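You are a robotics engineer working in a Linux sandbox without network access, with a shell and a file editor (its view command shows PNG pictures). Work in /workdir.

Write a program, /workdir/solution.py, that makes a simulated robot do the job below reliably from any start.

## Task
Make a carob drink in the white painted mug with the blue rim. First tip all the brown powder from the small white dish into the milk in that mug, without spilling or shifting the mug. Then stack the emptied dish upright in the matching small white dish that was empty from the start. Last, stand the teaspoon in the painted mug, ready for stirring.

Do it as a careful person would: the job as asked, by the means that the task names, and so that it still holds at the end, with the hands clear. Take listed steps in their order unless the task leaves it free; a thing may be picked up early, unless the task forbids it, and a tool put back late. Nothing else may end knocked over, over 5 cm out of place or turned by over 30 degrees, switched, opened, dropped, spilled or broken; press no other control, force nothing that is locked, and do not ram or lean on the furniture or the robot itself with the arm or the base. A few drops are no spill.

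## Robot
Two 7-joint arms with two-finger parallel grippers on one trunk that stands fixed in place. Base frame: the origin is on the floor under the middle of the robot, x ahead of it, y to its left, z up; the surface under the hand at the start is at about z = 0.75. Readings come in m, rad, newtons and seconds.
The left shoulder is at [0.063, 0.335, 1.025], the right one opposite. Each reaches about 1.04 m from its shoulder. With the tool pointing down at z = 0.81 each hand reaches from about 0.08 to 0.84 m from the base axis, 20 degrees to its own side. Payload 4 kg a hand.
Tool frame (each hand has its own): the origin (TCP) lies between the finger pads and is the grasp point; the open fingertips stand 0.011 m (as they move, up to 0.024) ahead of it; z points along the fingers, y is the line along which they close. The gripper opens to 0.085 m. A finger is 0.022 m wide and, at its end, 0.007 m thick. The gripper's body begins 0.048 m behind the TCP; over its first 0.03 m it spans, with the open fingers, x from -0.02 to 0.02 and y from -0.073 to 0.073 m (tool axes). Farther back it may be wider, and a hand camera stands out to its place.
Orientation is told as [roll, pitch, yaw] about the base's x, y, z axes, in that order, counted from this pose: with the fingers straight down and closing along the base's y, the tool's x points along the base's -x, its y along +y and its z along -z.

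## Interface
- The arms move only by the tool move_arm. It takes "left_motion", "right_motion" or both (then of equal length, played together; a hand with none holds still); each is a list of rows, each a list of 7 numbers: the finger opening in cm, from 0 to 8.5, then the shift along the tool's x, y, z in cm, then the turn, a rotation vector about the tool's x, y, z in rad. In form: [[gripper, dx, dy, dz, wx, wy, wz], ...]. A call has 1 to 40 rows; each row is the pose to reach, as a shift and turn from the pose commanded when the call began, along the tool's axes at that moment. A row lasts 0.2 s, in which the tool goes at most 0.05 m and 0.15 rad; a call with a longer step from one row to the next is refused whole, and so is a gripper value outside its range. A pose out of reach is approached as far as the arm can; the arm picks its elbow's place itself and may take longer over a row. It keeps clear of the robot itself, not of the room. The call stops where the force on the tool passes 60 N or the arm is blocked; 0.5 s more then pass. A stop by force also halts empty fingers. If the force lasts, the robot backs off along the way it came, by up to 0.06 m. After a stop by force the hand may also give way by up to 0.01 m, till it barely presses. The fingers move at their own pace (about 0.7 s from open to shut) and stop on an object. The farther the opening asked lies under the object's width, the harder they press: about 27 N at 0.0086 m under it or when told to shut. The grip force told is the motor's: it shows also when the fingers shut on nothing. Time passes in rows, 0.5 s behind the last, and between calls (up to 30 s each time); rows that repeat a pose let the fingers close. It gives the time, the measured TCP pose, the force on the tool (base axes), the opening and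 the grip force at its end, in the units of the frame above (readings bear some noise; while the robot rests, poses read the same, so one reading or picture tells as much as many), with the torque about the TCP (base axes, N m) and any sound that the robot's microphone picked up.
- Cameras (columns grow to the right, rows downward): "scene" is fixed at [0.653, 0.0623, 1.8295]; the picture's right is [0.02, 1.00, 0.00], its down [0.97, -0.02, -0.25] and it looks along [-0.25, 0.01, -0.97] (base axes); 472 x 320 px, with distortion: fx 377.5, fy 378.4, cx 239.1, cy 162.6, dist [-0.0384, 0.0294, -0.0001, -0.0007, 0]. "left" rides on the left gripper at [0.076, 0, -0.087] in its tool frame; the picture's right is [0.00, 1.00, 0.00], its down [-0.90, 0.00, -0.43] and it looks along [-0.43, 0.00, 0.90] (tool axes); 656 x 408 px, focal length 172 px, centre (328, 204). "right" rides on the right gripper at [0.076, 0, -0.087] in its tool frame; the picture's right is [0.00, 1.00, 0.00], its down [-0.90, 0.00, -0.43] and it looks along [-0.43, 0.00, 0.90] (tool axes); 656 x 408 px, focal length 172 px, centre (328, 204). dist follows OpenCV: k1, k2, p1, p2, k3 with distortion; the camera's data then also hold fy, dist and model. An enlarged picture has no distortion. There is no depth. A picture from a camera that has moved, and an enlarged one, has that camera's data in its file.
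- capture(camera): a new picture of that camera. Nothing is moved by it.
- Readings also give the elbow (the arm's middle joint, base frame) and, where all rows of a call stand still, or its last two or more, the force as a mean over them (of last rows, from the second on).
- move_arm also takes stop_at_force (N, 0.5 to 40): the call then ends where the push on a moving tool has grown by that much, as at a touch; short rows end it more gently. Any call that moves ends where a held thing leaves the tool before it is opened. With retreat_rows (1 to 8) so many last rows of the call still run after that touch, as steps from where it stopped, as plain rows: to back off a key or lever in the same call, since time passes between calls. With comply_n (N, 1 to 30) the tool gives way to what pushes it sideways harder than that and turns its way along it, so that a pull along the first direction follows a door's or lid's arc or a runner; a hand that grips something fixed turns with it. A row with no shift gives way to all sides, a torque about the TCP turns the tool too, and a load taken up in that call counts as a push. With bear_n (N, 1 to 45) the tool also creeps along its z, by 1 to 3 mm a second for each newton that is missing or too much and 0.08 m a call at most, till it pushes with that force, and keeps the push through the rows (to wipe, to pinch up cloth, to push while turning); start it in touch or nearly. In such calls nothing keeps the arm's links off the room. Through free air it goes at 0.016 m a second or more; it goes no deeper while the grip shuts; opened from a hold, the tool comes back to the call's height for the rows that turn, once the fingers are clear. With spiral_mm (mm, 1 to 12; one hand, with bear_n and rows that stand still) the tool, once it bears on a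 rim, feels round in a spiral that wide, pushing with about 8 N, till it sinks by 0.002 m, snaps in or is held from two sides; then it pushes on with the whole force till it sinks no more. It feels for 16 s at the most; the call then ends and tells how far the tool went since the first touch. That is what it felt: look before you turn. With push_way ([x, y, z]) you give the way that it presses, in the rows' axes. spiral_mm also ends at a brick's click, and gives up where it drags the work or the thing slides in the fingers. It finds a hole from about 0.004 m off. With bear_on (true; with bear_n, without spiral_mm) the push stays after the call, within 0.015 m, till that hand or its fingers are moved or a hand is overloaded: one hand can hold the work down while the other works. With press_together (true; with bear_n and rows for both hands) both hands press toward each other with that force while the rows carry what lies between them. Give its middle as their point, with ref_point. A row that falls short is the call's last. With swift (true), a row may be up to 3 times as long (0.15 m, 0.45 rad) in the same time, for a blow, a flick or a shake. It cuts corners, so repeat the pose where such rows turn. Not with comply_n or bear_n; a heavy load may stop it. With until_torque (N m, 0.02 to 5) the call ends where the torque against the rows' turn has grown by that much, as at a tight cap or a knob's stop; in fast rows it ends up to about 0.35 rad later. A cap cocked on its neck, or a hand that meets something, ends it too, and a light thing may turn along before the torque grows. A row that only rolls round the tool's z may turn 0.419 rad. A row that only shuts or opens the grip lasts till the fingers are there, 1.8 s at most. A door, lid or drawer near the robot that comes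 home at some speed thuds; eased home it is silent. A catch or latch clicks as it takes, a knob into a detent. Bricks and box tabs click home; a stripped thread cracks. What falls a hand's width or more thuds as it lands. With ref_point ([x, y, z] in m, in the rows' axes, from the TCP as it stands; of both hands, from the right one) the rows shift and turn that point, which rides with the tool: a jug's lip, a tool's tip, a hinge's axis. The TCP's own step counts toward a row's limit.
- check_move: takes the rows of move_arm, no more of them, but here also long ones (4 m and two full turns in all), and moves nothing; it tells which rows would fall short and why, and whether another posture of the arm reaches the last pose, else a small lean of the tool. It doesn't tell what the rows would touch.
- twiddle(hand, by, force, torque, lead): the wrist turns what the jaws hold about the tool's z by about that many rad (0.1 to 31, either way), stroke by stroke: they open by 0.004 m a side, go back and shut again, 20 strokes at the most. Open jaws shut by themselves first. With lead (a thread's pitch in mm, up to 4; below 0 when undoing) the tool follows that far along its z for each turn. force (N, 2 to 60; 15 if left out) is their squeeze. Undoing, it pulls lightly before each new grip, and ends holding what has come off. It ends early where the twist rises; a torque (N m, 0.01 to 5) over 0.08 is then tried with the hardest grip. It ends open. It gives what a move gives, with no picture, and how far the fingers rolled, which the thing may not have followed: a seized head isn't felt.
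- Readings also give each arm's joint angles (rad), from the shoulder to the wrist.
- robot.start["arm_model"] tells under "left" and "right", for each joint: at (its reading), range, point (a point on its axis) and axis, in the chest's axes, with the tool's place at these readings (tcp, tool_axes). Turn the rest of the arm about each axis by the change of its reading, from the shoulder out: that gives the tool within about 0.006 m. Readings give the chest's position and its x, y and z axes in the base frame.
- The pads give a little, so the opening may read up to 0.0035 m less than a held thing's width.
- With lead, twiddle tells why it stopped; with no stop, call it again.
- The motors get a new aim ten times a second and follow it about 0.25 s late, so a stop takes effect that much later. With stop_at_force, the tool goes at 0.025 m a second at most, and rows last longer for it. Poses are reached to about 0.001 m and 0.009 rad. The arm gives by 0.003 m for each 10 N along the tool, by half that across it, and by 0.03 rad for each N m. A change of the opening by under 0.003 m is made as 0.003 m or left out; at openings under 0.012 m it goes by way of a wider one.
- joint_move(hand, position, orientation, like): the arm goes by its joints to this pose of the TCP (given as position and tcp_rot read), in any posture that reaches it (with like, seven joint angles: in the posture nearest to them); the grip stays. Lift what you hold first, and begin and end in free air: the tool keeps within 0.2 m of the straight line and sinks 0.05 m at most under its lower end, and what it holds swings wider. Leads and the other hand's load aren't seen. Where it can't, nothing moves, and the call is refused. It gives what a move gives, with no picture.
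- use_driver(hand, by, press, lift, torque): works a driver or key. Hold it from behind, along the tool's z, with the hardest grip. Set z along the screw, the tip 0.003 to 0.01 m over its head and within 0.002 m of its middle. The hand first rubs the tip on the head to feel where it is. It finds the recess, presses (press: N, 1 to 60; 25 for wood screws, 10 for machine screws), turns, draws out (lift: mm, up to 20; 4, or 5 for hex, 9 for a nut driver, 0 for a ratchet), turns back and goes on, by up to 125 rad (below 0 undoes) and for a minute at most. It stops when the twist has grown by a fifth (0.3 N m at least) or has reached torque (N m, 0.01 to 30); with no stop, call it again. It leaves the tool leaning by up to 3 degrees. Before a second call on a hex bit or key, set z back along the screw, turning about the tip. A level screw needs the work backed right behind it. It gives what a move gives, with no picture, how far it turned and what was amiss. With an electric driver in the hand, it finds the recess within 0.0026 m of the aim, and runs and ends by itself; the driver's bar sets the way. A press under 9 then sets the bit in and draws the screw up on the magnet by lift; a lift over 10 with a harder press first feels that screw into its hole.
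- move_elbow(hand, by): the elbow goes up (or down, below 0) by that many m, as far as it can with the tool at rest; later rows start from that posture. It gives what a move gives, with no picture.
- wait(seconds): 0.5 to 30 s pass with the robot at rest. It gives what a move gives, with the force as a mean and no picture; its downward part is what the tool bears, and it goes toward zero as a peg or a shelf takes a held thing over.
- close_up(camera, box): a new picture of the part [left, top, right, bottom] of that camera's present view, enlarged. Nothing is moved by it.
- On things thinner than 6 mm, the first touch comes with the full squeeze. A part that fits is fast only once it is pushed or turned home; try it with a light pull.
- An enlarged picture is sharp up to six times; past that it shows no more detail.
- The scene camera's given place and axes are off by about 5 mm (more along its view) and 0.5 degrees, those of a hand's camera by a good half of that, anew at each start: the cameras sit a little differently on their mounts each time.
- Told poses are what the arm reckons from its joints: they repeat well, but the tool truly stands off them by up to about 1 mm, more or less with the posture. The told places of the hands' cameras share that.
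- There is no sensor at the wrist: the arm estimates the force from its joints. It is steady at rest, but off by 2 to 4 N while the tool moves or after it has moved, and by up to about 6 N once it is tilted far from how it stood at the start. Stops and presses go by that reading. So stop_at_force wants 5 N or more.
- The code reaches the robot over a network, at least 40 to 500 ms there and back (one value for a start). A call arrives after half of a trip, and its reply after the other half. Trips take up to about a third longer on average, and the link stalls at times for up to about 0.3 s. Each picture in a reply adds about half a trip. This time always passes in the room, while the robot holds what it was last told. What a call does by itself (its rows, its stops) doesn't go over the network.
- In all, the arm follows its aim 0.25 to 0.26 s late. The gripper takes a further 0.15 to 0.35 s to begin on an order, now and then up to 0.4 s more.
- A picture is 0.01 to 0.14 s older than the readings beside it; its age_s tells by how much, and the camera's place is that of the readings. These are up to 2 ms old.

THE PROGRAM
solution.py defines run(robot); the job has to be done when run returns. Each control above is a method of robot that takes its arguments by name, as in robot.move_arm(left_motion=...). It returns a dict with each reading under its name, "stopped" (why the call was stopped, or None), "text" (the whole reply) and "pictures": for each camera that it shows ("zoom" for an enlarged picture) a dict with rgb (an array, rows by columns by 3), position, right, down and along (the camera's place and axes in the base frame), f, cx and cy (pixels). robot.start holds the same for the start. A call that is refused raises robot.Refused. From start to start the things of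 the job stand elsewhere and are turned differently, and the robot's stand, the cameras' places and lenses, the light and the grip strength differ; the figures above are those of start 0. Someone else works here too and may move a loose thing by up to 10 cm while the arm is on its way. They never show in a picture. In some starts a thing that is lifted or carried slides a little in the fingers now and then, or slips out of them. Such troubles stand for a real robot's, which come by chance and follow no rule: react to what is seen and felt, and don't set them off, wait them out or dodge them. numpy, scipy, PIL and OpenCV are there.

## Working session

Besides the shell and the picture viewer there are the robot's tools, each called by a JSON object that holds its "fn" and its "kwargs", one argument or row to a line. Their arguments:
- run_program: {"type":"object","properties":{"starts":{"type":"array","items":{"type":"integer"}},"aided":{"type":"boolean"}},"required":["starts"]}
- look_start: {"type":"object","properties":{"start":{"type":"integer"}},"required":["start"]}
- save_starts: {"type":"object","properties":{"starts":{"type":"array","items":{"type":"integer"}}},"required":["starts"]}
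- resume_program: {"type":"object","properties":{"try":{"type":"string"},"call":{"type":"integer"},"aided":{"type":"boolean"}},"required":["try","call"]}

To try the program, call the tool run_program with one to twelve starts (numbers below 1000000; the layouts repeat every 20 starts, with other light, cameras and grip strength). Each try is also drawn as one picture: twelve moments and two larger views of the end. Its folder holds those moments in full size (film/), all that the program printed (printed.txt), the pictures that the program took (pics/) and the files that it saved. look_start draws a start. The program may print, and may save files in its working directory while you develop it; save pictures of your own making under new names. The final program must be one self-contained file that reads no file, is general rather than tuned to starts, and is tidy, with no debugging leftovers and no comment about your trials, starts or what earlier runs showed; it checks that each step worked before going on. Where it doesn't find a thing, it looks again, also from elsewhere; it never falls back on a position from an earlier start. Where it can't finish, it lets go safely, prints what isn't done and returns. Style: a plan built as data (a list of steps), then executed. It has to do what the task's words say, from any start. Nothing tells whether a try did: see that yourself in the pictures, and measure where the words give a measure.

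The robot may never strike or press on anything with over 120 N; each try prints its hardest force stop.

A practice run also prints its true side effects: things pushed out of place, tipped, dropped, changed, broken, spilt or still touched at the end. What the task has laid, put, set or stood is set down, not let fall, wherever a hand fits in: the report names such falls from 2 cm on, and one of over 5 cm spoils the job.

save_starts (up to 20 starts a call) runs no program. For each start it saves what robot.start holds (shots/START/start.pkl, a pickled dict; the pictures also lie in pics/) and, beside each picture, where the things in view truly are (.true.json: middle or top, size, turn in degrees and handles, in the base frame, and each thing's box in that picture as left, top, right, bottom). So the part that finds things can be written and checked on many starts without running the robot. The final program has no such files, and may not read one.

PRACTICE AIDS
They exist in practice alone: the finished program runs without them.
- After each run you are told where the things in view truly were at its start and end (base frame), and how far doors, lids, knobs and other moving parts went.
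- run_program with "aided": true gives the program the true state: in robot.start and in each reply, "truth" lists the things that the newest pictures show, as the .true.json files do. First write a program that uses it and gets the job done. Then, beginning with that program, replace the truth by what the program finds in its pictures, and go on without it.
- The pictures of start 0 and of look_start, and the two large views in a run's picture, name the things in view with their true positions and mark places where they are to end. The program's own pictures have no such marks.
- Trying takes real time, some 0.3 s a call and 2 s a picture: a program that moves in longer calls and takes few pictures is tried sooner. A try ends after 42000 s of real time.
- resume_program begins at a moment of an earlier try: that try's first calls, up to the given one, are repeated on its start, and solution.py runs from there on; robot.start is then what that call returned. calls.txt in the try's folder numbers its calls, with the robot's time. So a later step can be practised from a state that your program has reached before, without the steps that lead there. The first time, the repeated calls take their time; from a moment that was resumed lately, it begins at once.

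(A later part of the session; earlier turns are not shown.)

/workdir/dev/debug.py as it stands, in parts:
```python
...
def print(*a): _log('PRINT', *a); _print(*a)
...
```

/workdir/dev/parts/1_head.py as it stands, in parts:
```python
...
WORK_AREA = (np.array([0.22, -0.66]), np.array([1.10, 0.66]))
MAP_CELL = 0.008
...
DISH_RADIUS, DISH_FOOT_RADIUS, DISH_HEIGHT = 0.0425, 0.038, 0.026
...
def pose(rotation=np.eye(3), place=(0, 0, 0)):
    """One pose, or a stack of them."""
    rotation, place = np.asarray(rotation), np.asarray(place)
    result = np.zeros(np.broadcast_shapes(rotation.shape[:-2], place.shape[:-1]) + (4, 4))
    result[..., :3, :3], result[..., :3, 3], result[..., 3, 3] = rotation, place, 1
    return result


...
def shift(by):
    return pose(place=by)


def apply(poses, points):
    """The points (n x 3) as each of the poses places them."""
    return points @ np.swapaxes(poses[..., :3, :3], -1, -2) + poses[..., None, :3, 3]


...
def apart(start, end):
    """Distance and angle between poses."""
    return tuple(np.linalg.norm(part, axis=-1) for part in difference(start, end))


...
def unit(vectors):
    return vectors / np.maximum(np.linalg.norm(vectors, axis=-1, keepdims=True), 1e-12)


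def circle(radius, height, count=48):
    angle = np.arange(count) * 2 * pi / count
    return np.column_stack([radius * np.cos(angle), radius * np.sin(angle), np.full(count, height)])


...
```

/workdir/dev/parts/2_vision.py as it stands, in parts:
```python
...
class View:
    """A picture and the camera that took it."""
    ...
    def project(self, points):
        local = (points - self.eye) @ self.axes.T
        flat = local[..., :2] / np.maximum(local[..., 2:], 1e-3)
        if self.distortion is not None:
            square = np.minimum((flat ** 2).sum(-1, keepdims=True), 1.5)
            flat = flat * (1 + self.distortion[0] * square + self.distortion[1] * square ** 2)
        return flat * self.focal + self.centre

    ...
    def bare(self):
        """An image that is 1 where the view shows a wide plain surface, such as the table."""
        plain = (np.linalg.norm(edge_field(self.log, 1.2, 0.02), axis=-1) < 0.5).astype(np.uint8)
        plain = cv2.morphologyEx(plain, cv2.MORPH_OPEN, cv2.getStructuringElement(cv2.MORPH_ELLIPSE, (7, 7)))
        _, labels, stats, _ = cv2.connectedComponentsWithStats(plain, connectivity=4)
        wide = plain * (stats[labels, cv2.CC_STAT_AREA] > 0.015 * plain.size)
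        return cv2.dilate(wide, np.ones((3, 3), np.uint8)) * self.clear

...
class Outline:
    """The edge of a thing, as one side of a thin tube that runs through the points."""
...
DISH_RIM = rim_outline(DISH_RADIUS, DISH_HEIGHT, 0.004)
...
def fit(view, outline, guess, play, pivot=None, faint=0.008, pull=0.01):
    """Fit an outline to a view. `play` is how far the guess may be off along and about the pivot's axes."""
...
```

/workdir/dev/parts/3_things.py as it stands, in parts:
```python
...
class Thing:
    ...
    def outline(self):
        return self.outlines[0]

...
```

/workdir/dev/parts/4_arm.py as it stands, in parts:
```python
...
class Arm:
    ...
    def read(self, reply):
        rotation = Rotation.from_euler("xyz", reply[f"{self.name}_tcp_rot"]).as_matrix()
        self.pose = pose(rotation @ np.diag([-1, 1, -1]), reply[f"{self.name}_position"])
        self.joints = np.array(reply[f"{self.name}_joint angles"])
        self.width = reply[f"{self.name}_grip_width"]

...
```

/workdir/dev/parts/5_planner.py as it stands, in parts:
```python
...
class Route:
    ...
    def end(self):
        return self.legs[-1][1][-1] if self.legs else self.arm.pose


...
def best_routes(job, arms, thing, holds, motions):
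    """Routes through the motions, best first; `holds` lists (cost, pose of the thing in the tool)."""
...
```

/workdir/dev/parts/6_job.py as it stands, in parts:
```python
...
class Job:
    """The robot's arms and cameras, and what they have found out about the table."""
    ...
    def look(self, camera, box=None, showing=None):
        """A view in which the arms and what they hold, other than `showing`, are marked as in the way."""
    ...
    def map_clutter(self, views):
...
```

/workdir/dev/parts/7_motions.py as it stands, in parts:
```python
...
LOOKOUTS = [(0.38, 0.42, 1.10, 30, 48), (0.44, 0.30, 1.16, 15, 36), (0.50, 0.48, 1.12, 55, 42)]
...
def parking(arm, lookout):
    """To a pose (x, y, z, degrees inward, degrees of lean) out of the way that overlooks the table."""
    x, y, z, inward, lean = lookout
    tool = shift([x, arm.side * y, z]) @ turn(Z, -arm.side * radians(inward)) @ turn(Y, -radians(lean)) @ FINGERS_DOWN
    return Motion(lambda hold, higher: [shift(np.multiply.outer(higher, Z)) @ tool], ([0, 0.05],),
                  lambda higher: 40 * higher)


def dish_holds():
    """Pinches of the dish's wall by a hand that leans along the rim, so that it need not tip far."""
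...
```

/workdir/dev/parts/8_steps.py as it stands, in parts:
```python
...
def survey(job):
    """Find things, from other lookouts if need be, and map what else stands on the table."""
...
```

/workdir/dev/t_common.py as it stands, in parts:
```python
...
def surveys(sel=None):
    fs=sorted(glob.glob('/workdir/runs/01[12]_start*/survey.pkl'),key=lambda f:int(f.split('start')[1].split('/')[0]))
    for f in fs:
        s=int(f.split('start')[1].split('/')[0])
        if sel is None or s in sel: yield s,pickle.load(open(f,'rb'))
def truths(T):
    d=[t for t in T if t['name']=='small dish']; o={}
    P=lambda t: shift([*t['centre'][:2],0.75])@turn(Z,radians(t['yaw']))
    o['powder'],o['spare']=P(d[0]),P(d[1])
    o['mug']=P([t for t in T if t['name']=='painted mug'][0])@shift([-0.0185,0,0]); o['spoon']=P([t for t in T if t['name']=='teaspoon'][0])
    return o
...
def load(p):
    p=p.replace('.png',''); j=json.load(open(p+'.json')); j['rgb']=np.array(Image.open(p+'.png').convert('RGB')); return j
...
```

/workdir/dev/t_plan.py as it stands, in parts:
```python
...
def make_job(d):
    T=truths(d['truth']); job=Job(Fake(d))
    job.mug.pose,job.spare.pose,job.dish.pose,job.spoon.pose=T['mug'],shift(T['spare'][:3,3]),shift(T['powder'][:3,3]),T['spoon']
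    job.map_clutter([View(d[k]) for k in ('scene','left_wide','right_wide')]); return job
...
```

```bash
cd /workdir
cat dev/t_map.py | head -30; python3 - <<'E'
import pickle
d=pickle.load(open('/workdir/runs/012_start18/survey.pkl','rb')); print({k:(v['rgb'].shape,round(v['f'])) for k,v in d.items() if isinstance(v,dict) and 'rgb' in v})
E
```

```text
exec(open('/workdir/dev/t_common.py').read())
def bare(view):
    """1 where the picture shows a wide, plain, colourless surface such as the table."""
    plain = np.linalg.norm(edge_field(view.log, 1.2, 0.02), axis=-1) < 0.5
    tint = view.tint(np.array([0.65, 0, TABLE_Z]))
    plain = cv2.morphologyEx(plain.astype(np.uint8), cv2.MORPH_OPEN, cv2.getStructuringElement(cv2.MORPH_ELLIPSE, (7, 7)))
    _, labels, stats, _ = cv2.connectedComponentsWithStats(plain, connectivity=4)
    wide = (plain > 0) & (stats[labels, cv2.CC_STAT_AREA] > 0.015 * plain.size)
    return cv2.dilate(wide.astype(np.float32), np.ones((3, 3), np.uint8)) * view.clear
def hmap(views):
    cell=0.008
    free=[bare(v) for v in views]
    levels=[sum(v.sample(f,grid(*WORK_AREA,cell,TABLE_Z+z))>.5 for v,f in zip(views,free)) for z in np.arange(0,0.26,cell)]
    solid=np.logical_and.accumulate(np.array(levels)==0)
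    _, labels, stats, _ = cv2.connectedComponentsWithStats(cv2.erode((levels[0]>=2).astype(np.uint8),np.ones((3,3))), connectivity=4)
    table=np.zeros(labels.shape,np.uint8)
    cv2.fillConvexPoly(table,cv2.convexHull(cv2.findNonZero((labels==1+stats[1:,4].argmax()).astype(np.uint8))),1)
    return solid.sum(0)*cell,table,free
tiles=[]
for s,d in surveys():
    views=[View(d[k]) for k in ('scene','left_wide','right_wide')]
    t=time.time(); H,table,free=hmap(views); t=time.time()-t
    im=cv2.applyColorMap((np.clip(H/0.2,0,1)*255).astype(np.uint8),cv2.COLORMAP_TURBO)[...,::-1].copy(); im[H==0]=255; im[table==0]//=2
    im=cv2.resize(im,None,fx=2,fy=2,interpolation=cv2.INTER_NEAREST)
    for k,P in truths(d['truth']).items():
        u=((P[:2,3]-WORK_AREA[0])/0.004+.5).round().astype(int); cv2.circle(im,(int(u[1]),int(u[0])),10 if k!='spoon' else 2,(255,0,255),1)
    im=im[::-1,::-1].copy(); cv2.putText(im,str(s),(2,218),0,.6,(255,255,0),2); tiles.append(im)
Image.fromarray(np.vstack([np.hstack(tiles[i:i+5]) for i in range(0,20,5)])).save('pics/hmaps.png'); print(t)
{'left_fingers0': ((408, 656, 3), 563), 'right_fingers0': ((408, 656, 3), 563), 'scene': ((320, 472, 3), 346), 'left': ((408, 656, 3), 172), 'left_wide': ((408, 656, 3), 281), 'left_fingers': ((408, 656, 3), 563), 'right': ((408, 656, 3), 172), 'right_wide': ((408, 656, 3), 281), 'right_fingers': ((408, 656, 3), 563), 'tile0': ((319, 472, 3), 622), 'tile1': ((319, 472, 3), 621), 'tile2': ((319, 472, 3), 622), 'tile3': ((319, 472, 3), 620), 'near0': ((319, 472, 3), 1650), 'near1': ((319, 472, 3), 1526), 'near2': ((319, 472, 3), 1582), 'near3': ((319, 472, 3), 1781)}
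```

{"fn": "save_starts", "kwargs": {
  "starts": [21,22,24,25,26,27,28,29,30,31,32,33,34,35,36,37,38,39,40,43]
}}

```text
shots/21: start.pkl, pics/000_scene.true.json, pics/000_right.true.json, pics/000_left.true.json
shots/22: start.pkl, pics/000_scene.true.json, pics/000_right.true.json, pics/000_left.true.json
shots/24: start.pkl, pics/000_scene.true.json, pics/000_right.true.json, pics/000_left.true.json
shots/25: start.pkl, pics/000_scene.true.json, pics/000_right.true.json, pics/000_left.true.json
shots/26: start.pkl, pics/000_scene.true.json, pics/000_right.true.json, pics/000_left.true.json
shots/27: start.pkl, pics/000_scene.true.json, pics/000_right.true.json, pics/000_left.true.json
shots/28: start.pkl, pics/000_scene.true.json, pics/000_right.true.json, pics/000_left.true.json
shots/29: start.pkl, pics/000_scene.true.json, pics/000_right.true.json, pics/000_left.true.json
shots/30: start.pkl, pics/000_scene.true.json, pics/000_right.true.json, pics/000_left.true.json
shots/31: start.pkl, pics/000_scene.true.json, pics/000_right.true.json, pics/000_left.true.json
shots/32: start.pkl, pics/000_scene.true.json, pics/000_right.true.json, pics/000_left.true.json
shots/33: start.pkl, pics/000_scene.true.json, pics/000_right.true.json, pics/000_left.true.json
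shots/34: start.pkl, pics/000_scene.true.json, pics/000_right.true.json, pics/000_left.true.json
shots/35: start.pkl, pics/000_scene.true.json, pics/000_right.true.json, pics/000_left.true.json
shots/36: start.pkl, pics/000_scene.true.json, pics/000_right.true.json, pics/000_left.true.json
shots/37: start.pkl, pics/000_scene.true.json, pics/000_right.true.json, pics/000_left.true.json
shots/38: start.pkl, pics/000_scene.true.json, pics/000_right.true.json, pics/000_left.true.json
shots/39: start.pkl, pics/000_scene.true.json, pics/000_right.true.json, pics/000_left.true.json
shots/40: start.pkl, pics/000_scene.true.json, pics/000_right.true.json, pics/000_left.true.json
shots/43: start.pkl, pics/000_scene.true.json, pics/000_right.true.json, pics/000_left.true.json
```

```bash
cd /workdir; cat > dev/t_park.py <<'E'
exec(open('/workdir/dev/t_common.py').read())
class F: pass
for f in sorted(glob.glob('shots/*/start.pkl'),key=lambda f:int(f.split('/')[1])):
    r=F(); r.start=pickle.load(open(f,'rb')); job=Job(r); out=[]
    for arm in job.arms:
        R=best_routes(job,[arm],None,[(0,np.eye(4))],[parking(arm,LOOKOUTS[0])]); out.append(R[0].cost if R else 99)
        p=arm.pose[:3,3].round(2); out+=[p,arm.joints.round(1)]
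        if R: arm.pose,arm.joints=R[0].end(),R[0].joints
    if max(out[0],out[3])>3: print(f.split('/')[1],*out)
E
python3 dev/t_park.py
cat > dev/t_map2.py <<'E'
exec(open('/workdir/dev/t_plan.py').read().split("if __name__")[0])
rows=[]
for s,d in surveys([int(a) for a in sys.argv[1:]]):
    job=make_job(d); H=(job.clutter==0).sum(2)*MAP_CELL
    im=cv2.applyColorMap((np.clip(H/0.2,0,1)*255).astype(np.uint8),cv2.COLORMAP_TURBO)[...,::-1].copy(); im[H==0]=255
    im=cv2.resize(im,None,fx=3,fy=3,interpolation=cv2.INTER_NEAREST)
    for k,P in truths(d['truth']).items():
        u=((P[:2,3]-WORK_AREA[0])/MAP_CELL*3+1).round().astype(int); cv2.circle(im,(int(u[1]),int(u[0])),15 if k!='spoon' else 2,(255,0,255),1)
    T=[im]
    for k in ('scene','left_wide'):
        v=View(d[k]); a=d[k]['rgb'].copy(); a[v.bare()>.5,2]=60; T.append(cv2.resize(a,(500,im.shape[0])))
    rows.append(np.hstack(T))
Image.fromarray(np.vstack(rows)).save('pics/hmaps.png')
E
python3 dev/t_map2.py 17 18
```

```text
(no output)
```

View /workdir/pics/hmaps.png

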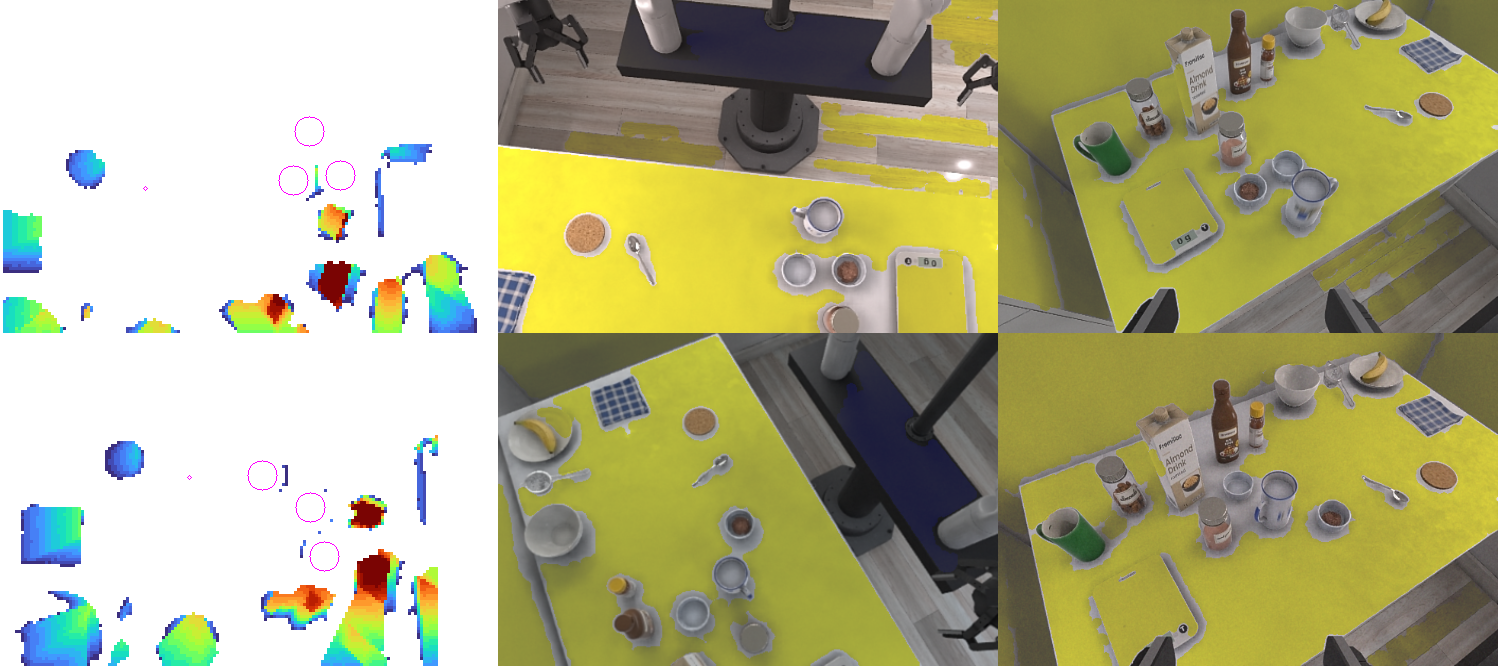

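```bash
cd /workdir && head -3 runs/016_start35/log.txt | cut -c1-250; head -8 runs/016_start35/calls.txt | cut -c1-200; ls shots | wc -l; grep -h CHECK runs/01[346]*/log.txt | sed -E 's/^ *[0-9.]+ //; s/[0-9]+(\.[0-9]+)?/N/g' | cut -c1-150 | sort | uniq -c | sort -rn | head -8; python3 - <<'E'
import pickle,numpy as np,glob
P=[];
for f in glob.glob('/workdir/shots/*/start.pkl'):
    s=pickle.load(open(f,'rb')); P.append(np.r_[s['left_position'],s['right_position'],s['chest position'],s['left_tcp_rot'][2],s['pictures']['scene']['position']])
    if '/35/' in f: print(P[-1].round(2),s['left_joint angles'],s['right_joint angles'])
P=np.array(P); print(P.min(0).round(2),P.max(0).round(2))
E
```

```text
   0.0 CHECK left hand would fall short: row 3 (row 3: joint 6, 7 at its end (1 is at the shoulder); short by 0.023 m and 1.518 rad; another posture of t
   0.0 CHECK left hand would fall short: row 3 (row 3: joint 6 at its end (1 is at the shoulder); short by 0.043 m and 2.967 rad; another posture of the 
   0.0 PRINT find the mug, the dishes and the teaspoon: no clear way is within reach
1 0.1 s close_up
2 0.5 s close_up
3 0.8 s check_move
4 0.9 s check_move
5 1.0 s check_move
6 1.1 s check_move
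7 1.2 s check_move
8 1.3 s check_move
40
     21 CHECK left hand would fall short: row N (row N: joint N at its end (N is at the shoulder); short by N m and N rad; another posture of the arm reaches 
      5 CHECK left hand would fall short: row N (row N: joint N, N at its end (N is at the shoulder); short by N m and N rad; another posture of t
      5 CHECK left hand would fall short: row N (row N: joint N at its end (N is at the shoulder); short by N m and N rad; another posture of the 
      3 CHECK right hand would fall short: row N, N, N, N, N, N (row N: joint N, N at its end (N is at the shoulder); short by N m and N rad; another posture 
      3 CHECK left hand would fall short: row N, N, N (row N: joint N at its end (N is at the shoulder); short by N m and N rad; another posture of the arm re
[ 0.27  0.61  1.21  0.36 -0.1   1.19 -0.    0.    1.02  0.    0.92  0.34
  1.96] [-0.62, 0.103, 0.358, 1.241, -0.037, 1.808, -2.176] [0.63, 0.173, -0.024, 1.222, 0.005, 1.747, 2.489]
[ 0.27  0.08  1.1   0.33 -0.22  1.1  -0.   -0.    1.02 -0.    0.19 -0.34
  1.75] [ 0.45  0.61  1.23  0.44 -0.07  1.21  0.    0.    1.02  0.    0.92  0.51
  1.96]
```

```bash
cd /workdir && cat > dev/t_map2.py <<'E'
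exec(open('/workdir/dev/t_plan.py').read().split("if __name__")[0])
class F: pass
def start_views(s):
    r=F(); r.start=pickle.load(open(f'shots/{s}/start.pkl','rb')); r.capture=lambda camera: r.start; job=Job(r); return [job.look(c) for c in job.cameras[:2]]
def draw(job,d):
    H=(job.clutter==0).sum(2)*MAP_CELL; H=ndimage.grey_opening(H,3)
    im=cv2.applyColorMap((np.clip(H/0.2,0,1)*255).astype(np.uint8),cv2.COLORMAP_TURBO)[...,::-1].copy(); im[H==0]=255
    im=cv2.resize(im,None,fx=2,fy=2,interpolation=cv2.INTER_NEAREST)
    for k,P in truths(d['truth']).items():
        u=((P[:2,3]-WORK_AREA[0])/MAP_CELL*2+1).round().astype(int); cv2.circle(im,(int(u[1]),int(u[0])),10 if k!='spoon' else 2,(255,0,255),1)
    im[-1]=0; im[:,-1]=0; return im[30:]
cols=[]
if __name__=='__main__':
  for s,d in surveys([int(a) for a in sys.argv[1:]]):
    job=make_job(d); a=draw(job,d)
    job.map_clutter([View(d[k]) for k in ('scene','left_wide','right_wide')]+start_views(s)); cols.append(np.vstack([a,draw(job,d)]))
  Image.fromarray(np.hstack(cols)).save('pics/hmaps.png')
E
python3 dev/t_map2.py 2 10 15 17 18; python3 - <<'E'
exec(open('/workdir/dev/t_common.py').read())
J=np.array([np.r_[d['state']['left_joint angles'],d['state']['right_joint angles']] for s,d in surveys()]); print(np.median(J,0),J.std(0))
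for s,d in surveys([0]): print(np.array(d['arm_model']['left']['range']).T)
E
```

```text
[-0.4325 -0.145   0.534   2.141  -0.8125  1.1685  1.813  -0.87   -0.115   0.158   2.133  -0.879   1.256   1.896 ] [0.6957 0.1875 0.7774 0.0137 0.1305 0.1081 0.1476 0.4745 0.0302 0.4112 0.0114 0.0448 0.0669 0.0598]
[[-3.0543 -2.1991 -3.0543  0.0349 -3.0543 -2.042  -3.0543]
 [ 3.0543  2.1991  3.0543  2.5307  3.0543  2.042   3.0543]]
```

View /workdir/pics/hmaps.png

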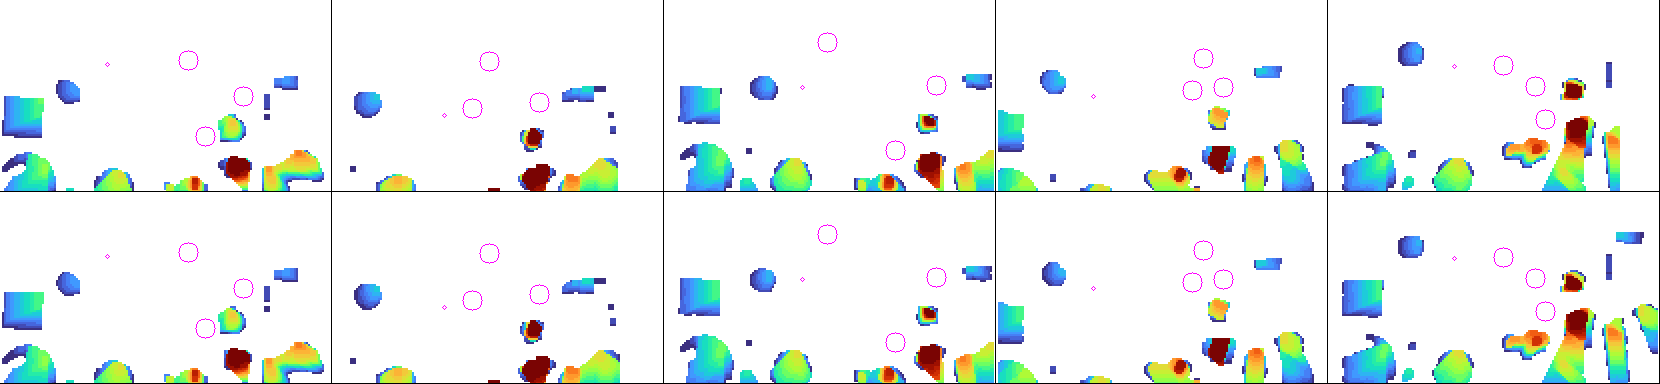

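```bash
cd /workdir
cat > dev/t_data.py <<'E'
exec(open('/workdir/dev/t_common.py').read())
def entries(pattern,kind=None,name=None):
    for f in sorted(glob.glob(f'/workdir/runs/{pattern}/fits.pkl')):
        for e in pickle.load(open(f,'rb')):
            if kind not in (None,e['kind']) or (name and name not in e['name']): continue
            v=View.__new__(View); v.__dict__.update(e['view']); e['rgb']=v.log; v.log=np.log(v.log.astype(np.float32)+16)
            v.clear=np.unpackbits(v.clear)[:v.log.shape[0]*v.log.shape[1]].reshape(v.log.shape[:2]).astype(np.float32)
            e['v']=v; e['run']=f.split('/')[-2]; yield e
def true_of(e,P):
    nm={'painted mug':'painted mug','teaspoon':'teaspoon'}.get(e['name'],'small dish'); c=(P@[0,0,{'painted mug':.051,'teaspoon':.007}.get(nm,.013),1])[:3]
    t=min((t for t in e['truth'] if t['name']==nm),key=lambda t:np.linalg.norm(c-t['centre'])); return (c-t['centre'])*1000,t
def overlay(e,outline,P,col=(255,0,0),im=None):
    im=e['rgb'].copy() if im is None else im
    for u in e['v'].project(apply(P,outline.points)): cv2.circle(im,tuple(int(x) for x in np.clip(u,-99,9999).round()),1,col,-1)
    return im
def sheet(T,cols,out,w=None):
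    T=[cv2.resize(t,(w or 656,int((w or 656)*408/656)),interpolation=cv2.INTER_AREA) for t in T]; T+=[T[0]*0]*(-len(T)%cols)
    Image.fromarray(np.vstack([np.hstack(T[i:i+cols]) for i in range(0,len(T),cols)])).save(out)
E
cat > dev/t_hold.py <<'E'
exec(open('/workdir/dev/t_data.py').read())
E=list(entries('014_*','hold','dish')); H=[h for _,h in dish_holds()]; T=[]
for i,e in enumerate(E):
    h=min(H,key=lambda h:apart(h,e['hold'])[1]); P=e['tool']@h
    a,t=true_of(e,P); b,_=true_of(e,e['pose']); R=P[:3,:3].T
    if i%5 in(0,4): print(e['run'][4:],e['n'],'nominal',(R@a).round(1),'fit',(R@b).round(1),f"tilt nom {math.degrees(math.acos(min(1,P[2,2]))):.1f} fit {math.degrees(math.acos(e['pose'][2,2])):.1f} true {t['tilt']}")
    T.append((np.linalg.norm(b),overlay(e,DISH_RIM,e['pose'])))
sheet([t for _,t in sorted(T,key=lambda p:-p[0])[:12:2]],3,'pics/hold.png',540)
E
python3 dev/t_hold.py
```

```text
start1 22 nominal [ 1.1  0.1 -1.9] fit [-1.2  2.4 -4. ] tilt nom 0.3 fit 1.9 true 2
start1 47 nominal [ 1.5 -1.  -1.5] fit [ 0.7  1.1 -2. ] tilt nom 0.2 fit 1.0 true 4
start1 50 nominal [ 1.4 -0.6 -1.2] fit [ 0.9  2.4 -3. ] tilt nom 0.2 fit 2.7 true 4
start10 24 nominal [ 6.2  0.3 -1.7] fit [ 3.1  2.3 -3.1] tilt nom 0.3 fit 3.9 true 3
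start10 26 nominal [ 6.2  0.1 -0.6] fit [ 3.1  2.3 -1.9] tilt nom 0.4 fit 1.9 true 3
start10 45 nominal [ 5.4 -1.4  2. ] fit [ 1.9  0.9 -2.8] tilt nom 0.1 fit 4.4 true 4
start12 24 nominal [ 6.2  0.8 -2. ] fit [ 3.7  2.9 -5.5] tilt nom 0.2 fit 4.3 true 3
start12 42 nominal [2.9 0.3 1.4] fit [-1.2  1.2  0.2] tilt nom 0.1 fit 1.9 true 8
start12 45 nominal [2.5 0.6 2. ] fit [-0.4  2.9 -1.8] tilt nom 0.3 fit 4.0 true 8
start13 32 nominal [2.7 1.4 2. ] fit [ 0.7 -0.1  0.1] tilt nom 39.9 fit 38.1 true 34
start13 42 nominal [3.6 2.2 3. ] fit [ 1.6 -1.  -1.5] tilt nom 0.2 fit 3.0 true 4
start15 29 nominal [-4.   0.  -1.7] fit [ 0.2  0.4 -3.2] tilt nom 0.2 fit 1.6 true 2
start15 32 nominal [-3.8 -0.1 -1.8] fit [ 0.6 -0.1 -0.8] tilt nom 39.9 fit 40.3 true 39
start17 25 nominal [-3.2 -1.  -2.7] fit [ 0.1  0.1 -0.4] tilt nom 0.3 fit 1.8 true 1
start17 28 nominal [-2.8 -0.1 -1.7] fit [-0.1  1.2  0.3] tilt nom 0.3 fit 2.5 true 2
start18 24 nominal [ 0.8  0.3 -0.8] fit [ 1.7  0.4 -4. ] tilt nom 0.0 fit 0.7 true 2
start18 26 nominal [ 0.5 -0.5  0.8] fit [-1.3  0.2 -1.1] tilt nom 0.1 fit 1.2 true 3
start18 49 nominal [-0.2 -1.8  5.6] fit [ 1.3  0.6 -1.1] tilt nom 0.3 fit 0.2 true 2
start3 24 nominal [ 5.5  1.5 -2.4] fit [ 4.4  2.2 -5. ] tilt nom 0.2 fit 2.9 true 4
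start3 42 nominal [ 5.9  0.1 -2.6] fit [-0.8  0.1 -2.1] tilt nom 0.3 fit 3.4 true 5
start3 45 nominal [ 5.6 -0.1 -1.5] fit [-0.8  2.2 -2.6] tilt nom 0.2 fit 1.1 true 4
start5 32 nominal [ 0.8 -0.2 -1.1] fit [ 0.2 -0.9  1.4] tilt nom 39.9 fit 38.8 true 39
start5 42 nominal [ 0.9 -1.  -1.3] fit [-2.7  0.7 -1.2] tilt nom 0.1 fit 0.5 true 2
start8 29 nominal [ 5.5 -0.2 -2.4] fit [ 1.7 -2.6 -3.8] tilt nom 0.3 fit 0.7 true 4
start8 32 nominal [ 5.5 -0.8 -2.1] fit [ 1.5 -1.9 -1.9] tilt nom 40.1 fit 37.0 true 37
```

View /workdir/pics/hold.png

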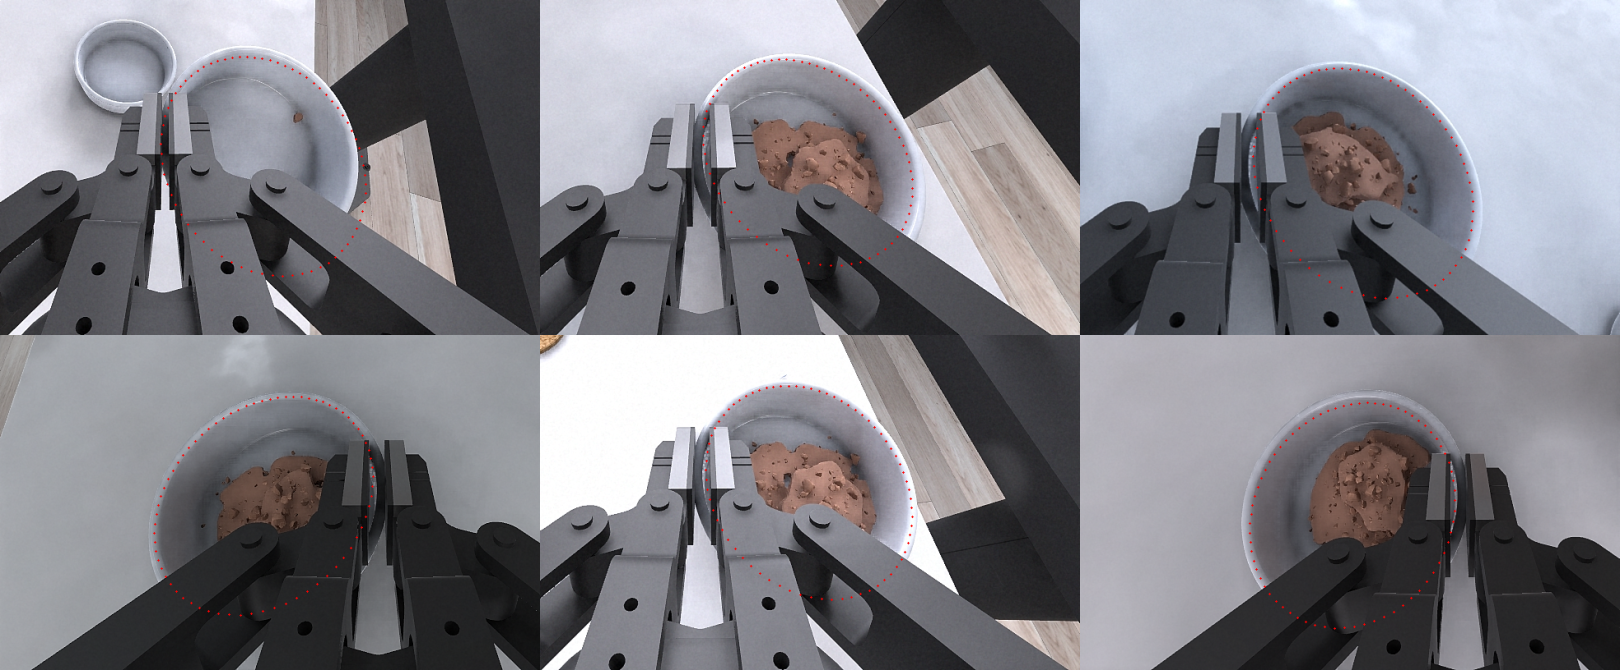

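```bash
cd /workdir && cat > dev/t_hold2.py <<'E'
exec(open('/workdir/dev/t_data.py').read())
E=list(entries('014_*','hold','dish'))[::2]; S=[e for e in entries('014_*','see','dish') if e['tool'] is not None and e['tool'][2,3]<1.0]; H=[h for _,h in dish_holds()]
ef0=edge_field
def make_ef(k):
    def ef(log_image, blur, faint):
        mixed = cv2.GaussianBlur(cv2.transform(log_image, np.float32([[.3, .5, .2], [.4, 0, -.4]])), (0, 0), blur)
        across, down = (cv2.Scharr(mixed, cv2.CV_32F, *order, scale=blur / 32) for order in ((1, 0), (0, 1)))
        aa, dd, ad = (across ** 2).sum(-1), (down ** 2).sum(-1), (across * down).sum(-1)
        n=2*int(k*blur+.5)+1
        return np.dstack([aa - dd, 2 * ad]) / (cv2.dilate(aa + dd,np.ones((n,n),np.uint8)) + faint ** 2)[..., None]
    return ef
def rim(no,ni,wall=.004,R=DISH_RADIUS):
    points = np.vstack([circle(R - wall / 2, DISH_HEIGHT - wall / 2, count) for count in (no, ni)])
    return Outline(points, unit(np.cross(Z, points)), np.repeat([wall / 2, -wall / 2], [no, ni]))
V=eval(sys.argv[2])
for k,no,ni,wall,faint in V[int(sys.argv[1])::2]:
    edge_field=make_ef(k); O=rim(no,ni,wall); A=[]; B=[]
    for e in E:
        h=min(H,key=lambda h:apart(h,e['hold'])[1]); P=e['tool']@h
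        f=fit(e['v'],O,P,[.003,.001,.003,.04,.06,.04],pivot=e['tool']@shift(.018*Z),pull=.004,faint=faint)
        A.append([*(P[:3,:3].T@true_of(e,f.pose)[0]),f.score])
    for e in S[::2]:
        f=fit(e['v'],O,*e['args'][0],faint=faint); B.append([*true_of(e,f.pose)[0],f.score])
    A=np.array(A);B=np.array(B); a=np.hypot(A[:,0],A[:,1]); b=np.hypot(B[:,0],B[:,1]); pc=lambda v:np.percentile(v,[50,90,100]).round(1)
    print((k,no,ni,wall,faint),'hold',pc(a),'z',A[:,2].mean().round(1),A[:,2].std().round(1),'sc',A[:,3].min().round(2),'| see',pc(b),B[:,3].min().round(2),flush=True)
E
cat > dev/two.sh <<'E'
#!/bin/sh
export OMP_NUM_THREADS=1 OPENBLAS_NUM_THREADS=1
python3 $1 0 "$2" > /tmp/a.txt 2>&1 &
python3 $1 1 "$2" > /tmp/b.txt 2>&1; wait; cat /tmp/a.txt /tmp/b.txt
E
chmod +x dev/two.sh; time dev/two.sh dev/t_hold2.py "[(k,no,ni,.004,f) for k in (0,2) for no,ni in ((72,24),(48,48),(32,64)) for f in (.008,.02)]"
```

```text
(0, 72, 24, 0.004, 0.008) hold [2.5 4.3 5.8] z -2.8 1.7 sc 0.65 | see [1.  3.2 4.4] 0.65
(0, 48, 48, 0.004, 0.008) hold [1.5 3.  3.9] z -0.7 1.4 sc 0.55 | see [0.9 2.2 3.3] 0.65
(0, 32, 64, 0.004, 0.008) hold [1.5 3.7 4.1] z -0.1 1.4 sc 0.6 | see [1.  2.6 4.1] 0.66
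(2, 72, 24, 0.004, 0.008) hold [2.2 4.3 6.2] z -3.2 2.5 sc 0.37 | see [1.6 4.3 4.7] 0.37
(2, 48, 48, 0.004, 0.008) hold [1.7 3.5 4.5] z -0.2 2.2 sc 0.32 | see [1.2 3.4 4.3] 0.36
(2, 32, 64, 0.004, 0.008) hold [1.4 3.1 4.3] z 1.4 1.6 sc 0.4 | see [1.8 3.5 4.5] 0.36
(0, 72, 24, 0.004, 0.02) hold [2.5 4.2 5.2] z -3.0 1.9 sc 0.5 | see [1.4 4.2 4.5] 0.51
(0, 48, 48, 0.004, 0.02) hold [1.6 3.4 4.8] z -0.9 1.6 sc 0.44 | see [1.  2.8 4.2] 0.48
(0, 32, 64, 0.004, 0.02) hold [1.3 2.9 4.3] z 0.3 1.6 sc 0.49 | see [0.9 2.9 4.3] 0.52
(2, 72, 24, 0.004, 0.02) hold [2.1 3.5 5.8] z -3.2 2.3 sc 0.31 | see [1.8 4.3 4.6] 0.32
(2, 48, 48, 0.004, 0.02) hold [1.6 3.3 4.1] z -0.2 2.2 sc 0.28 | see [1.2 3.4 4.1] 0.33
(2, 32, 64, 0.004, 0.02) hold [1.6 3.4 4.3] z 1.3 1.8 sc 0.36 | see [1.6 3.2 4.4] 0.3
real	1m8.015s
user	2m12.171s
sys	0m2.512s
```

```bash
cd /workdir && cat > dev/t_hold3.py <<'E'
exec(open('/workdir/dev/t_hold2.py').read().split("V=eval")[0])
A=list(entries('014_*',None,'dish')); pairs=[(a,b) for a,b in zip(A,A[1:]) if a['kind']=='hold' and b['name']=='empty dish' and b['n']==a['n']+1]
for no,ni,wall,play,pull in eval(sys.argv[2])[int(sys.argv[1])::2]:
    O=rim(no,ni,wall); D=[]
    for e,g in pairs:
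        h=min(H,key=lambda h:apart(h,e['hold'])[1]); P=e['tool']@h
        f=fit(e['v'],O,P,np.array(play)/1000,pivot=pose(P[:3,:3],(e['tool']@shift(.016*Z))[:3,3]),pull=pull); f2=fit(g['v'],O,*g['args'][0])
        a=P[:3,:3].T@true_of(e,f.pose)[0]; b=P[:3,:3].T@true_of(g,f2.pose)[0]; sd=np.sign(np.linalg.inv(h)[1,3])
        D.append([*((a-b)*[1,sd,1]),*(a[:2]*[1,sd]),f.score,math.degrees(math.acos(f.pose[2,2]))-true_of(e,f.pose)[1]['tilt']])
    D=np.array(D); print((no,ni,wall,play,pull),np.percentile(np.hypot(D[:,0],D[:,1]),[50,90,100]).round(1),'mean',D.mean(0).round(1),'sd',D.std(0).round(1),flush=True)
E
time dev/two.sh dev/t_hold3.py "[(48,48,w,p,u) for w in (.004,.0035) for p in ((4,1,1,40,60,0),(4,.5,.5,30,40,0),(4,2,2,60,60,0)) for u in (.004,.015)]"
```

```text
(48, 48, 0.004, (4, 1, 1, 40, 60, 0), 0.004) [2.5 4.4 5.4] mean [-0.7  1.1  1.  -0.7  0.6  0.6 -1.1] sd [2.1 1.4 2.6 2.  1.5 0.1 2.6]
(48, 48, 0.004, (4, 0.5, 0.5, 30, 40, 0), 0.004) [2.5 4.4 5.4] mean [-1.2  1.4  1.4 -1.2  0.9  0.6 -1.9] sd [2.1 1.2 2.8 1.9 1.2 0.1 2.8]
(48, 48, 0.004, (4, 2, 2, 60, 60, 0), 0.004) [2.1 3.5 3.8] mean [ 0.2 -0.3 -0.3  0.3 -0.8  0.7 -0.7] sd [1.9 1.4 2.  1.9 1.8 0.1 2.8]
(48, 48, 0.0035, (4, 1, 1, 40, 60, 0), 0.004) [2.8 4.3 5.5] mean [-1.   1.4  0.8 -1.4  0.7  0.7 -0.8] sd [2.1 1.4 2.5 2.  1.4 0.1 2.7]
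(48, 48, 0.0035, (4, 0.5, 0.5, 30, 40, 0), 0.004) [2.5 4.9 5.6] mean [-0.9  1.5  1.2 -1.3  0.8  0.7 -2.1] sd [2.3 1.4 2.8 2.2 1.3 0.1 2.9]
(48, 48, 0.0035, (4, 2, 2, 60, 60, 0), 0.004) [1.8 3.7 5.6] mean [ 0.4  0.1 -0.3 -0.  -0.7  0.8 -0.3] sd [2.2 1.2 2.2 2.  1.7 0.1 2.3]
(48, 48, 0.004, (4, 1, 1, 40, 60, 0), 0.015) [2.3 5.  5.6] mean [-1.3  1.3  1.4 -1.3  0.8  0.6 -2.4] sd [1.9 1.2 3.  2.  1.4 0.1 2.7]
(48, 48, 0.004, (4, 0.5, 0.5, 30, 40, 0), 0.015) [2.4 3.8 5.6] mean [-1.1  1.4  1.4 -1.1  0.9  0.6 -2.8] sd [1.8 1.2 2.9 1.9 1.3 0.1 2.5]
(48, 48, 0.004, (4, 2, 2, 60, 60, 0), 0.015) [2.  3.6 4. ] mean [-0.6  0.7  0.9 -0.6  0.1  0.7 -1.8] sd [1.7 1.3 2.5 1.8 1.5 0.1 2.9]
(48, 48, 0.0035, (4, 1, 1, 40, 60, 0), 0.015) [2.2 4.7 5. ] mean [-0.6  1.4  1.3 -1.   0.7  0.7 -2. ] sd [2.1 1.3 2.8 1.9 1.2 0.1 2.4]
(48, 48, 0.0035, (4, 0.5, 0.5, 30, 40, 0), 0.015) [2.5 5.  5.6] mean [-1.   1.6  1.3 -1.4  0.9  0.6 -2.9] sd [2.3 1.3 3.1 2.1 1.2 0.1 2.4]
(48, 48, 0.0035, (4, 2, 2, 60, 60, 0), 0.015) [1.6 3.8 4.9] mean [-0.4  0.9  0.8 -0.8  0.2  0.7 -1.8] sd [1.9 1.2 2.5 1.8 1.5 0.1 2.6]
real	0m56.297s
user	1m40.492s
sys	0m10.423s
```

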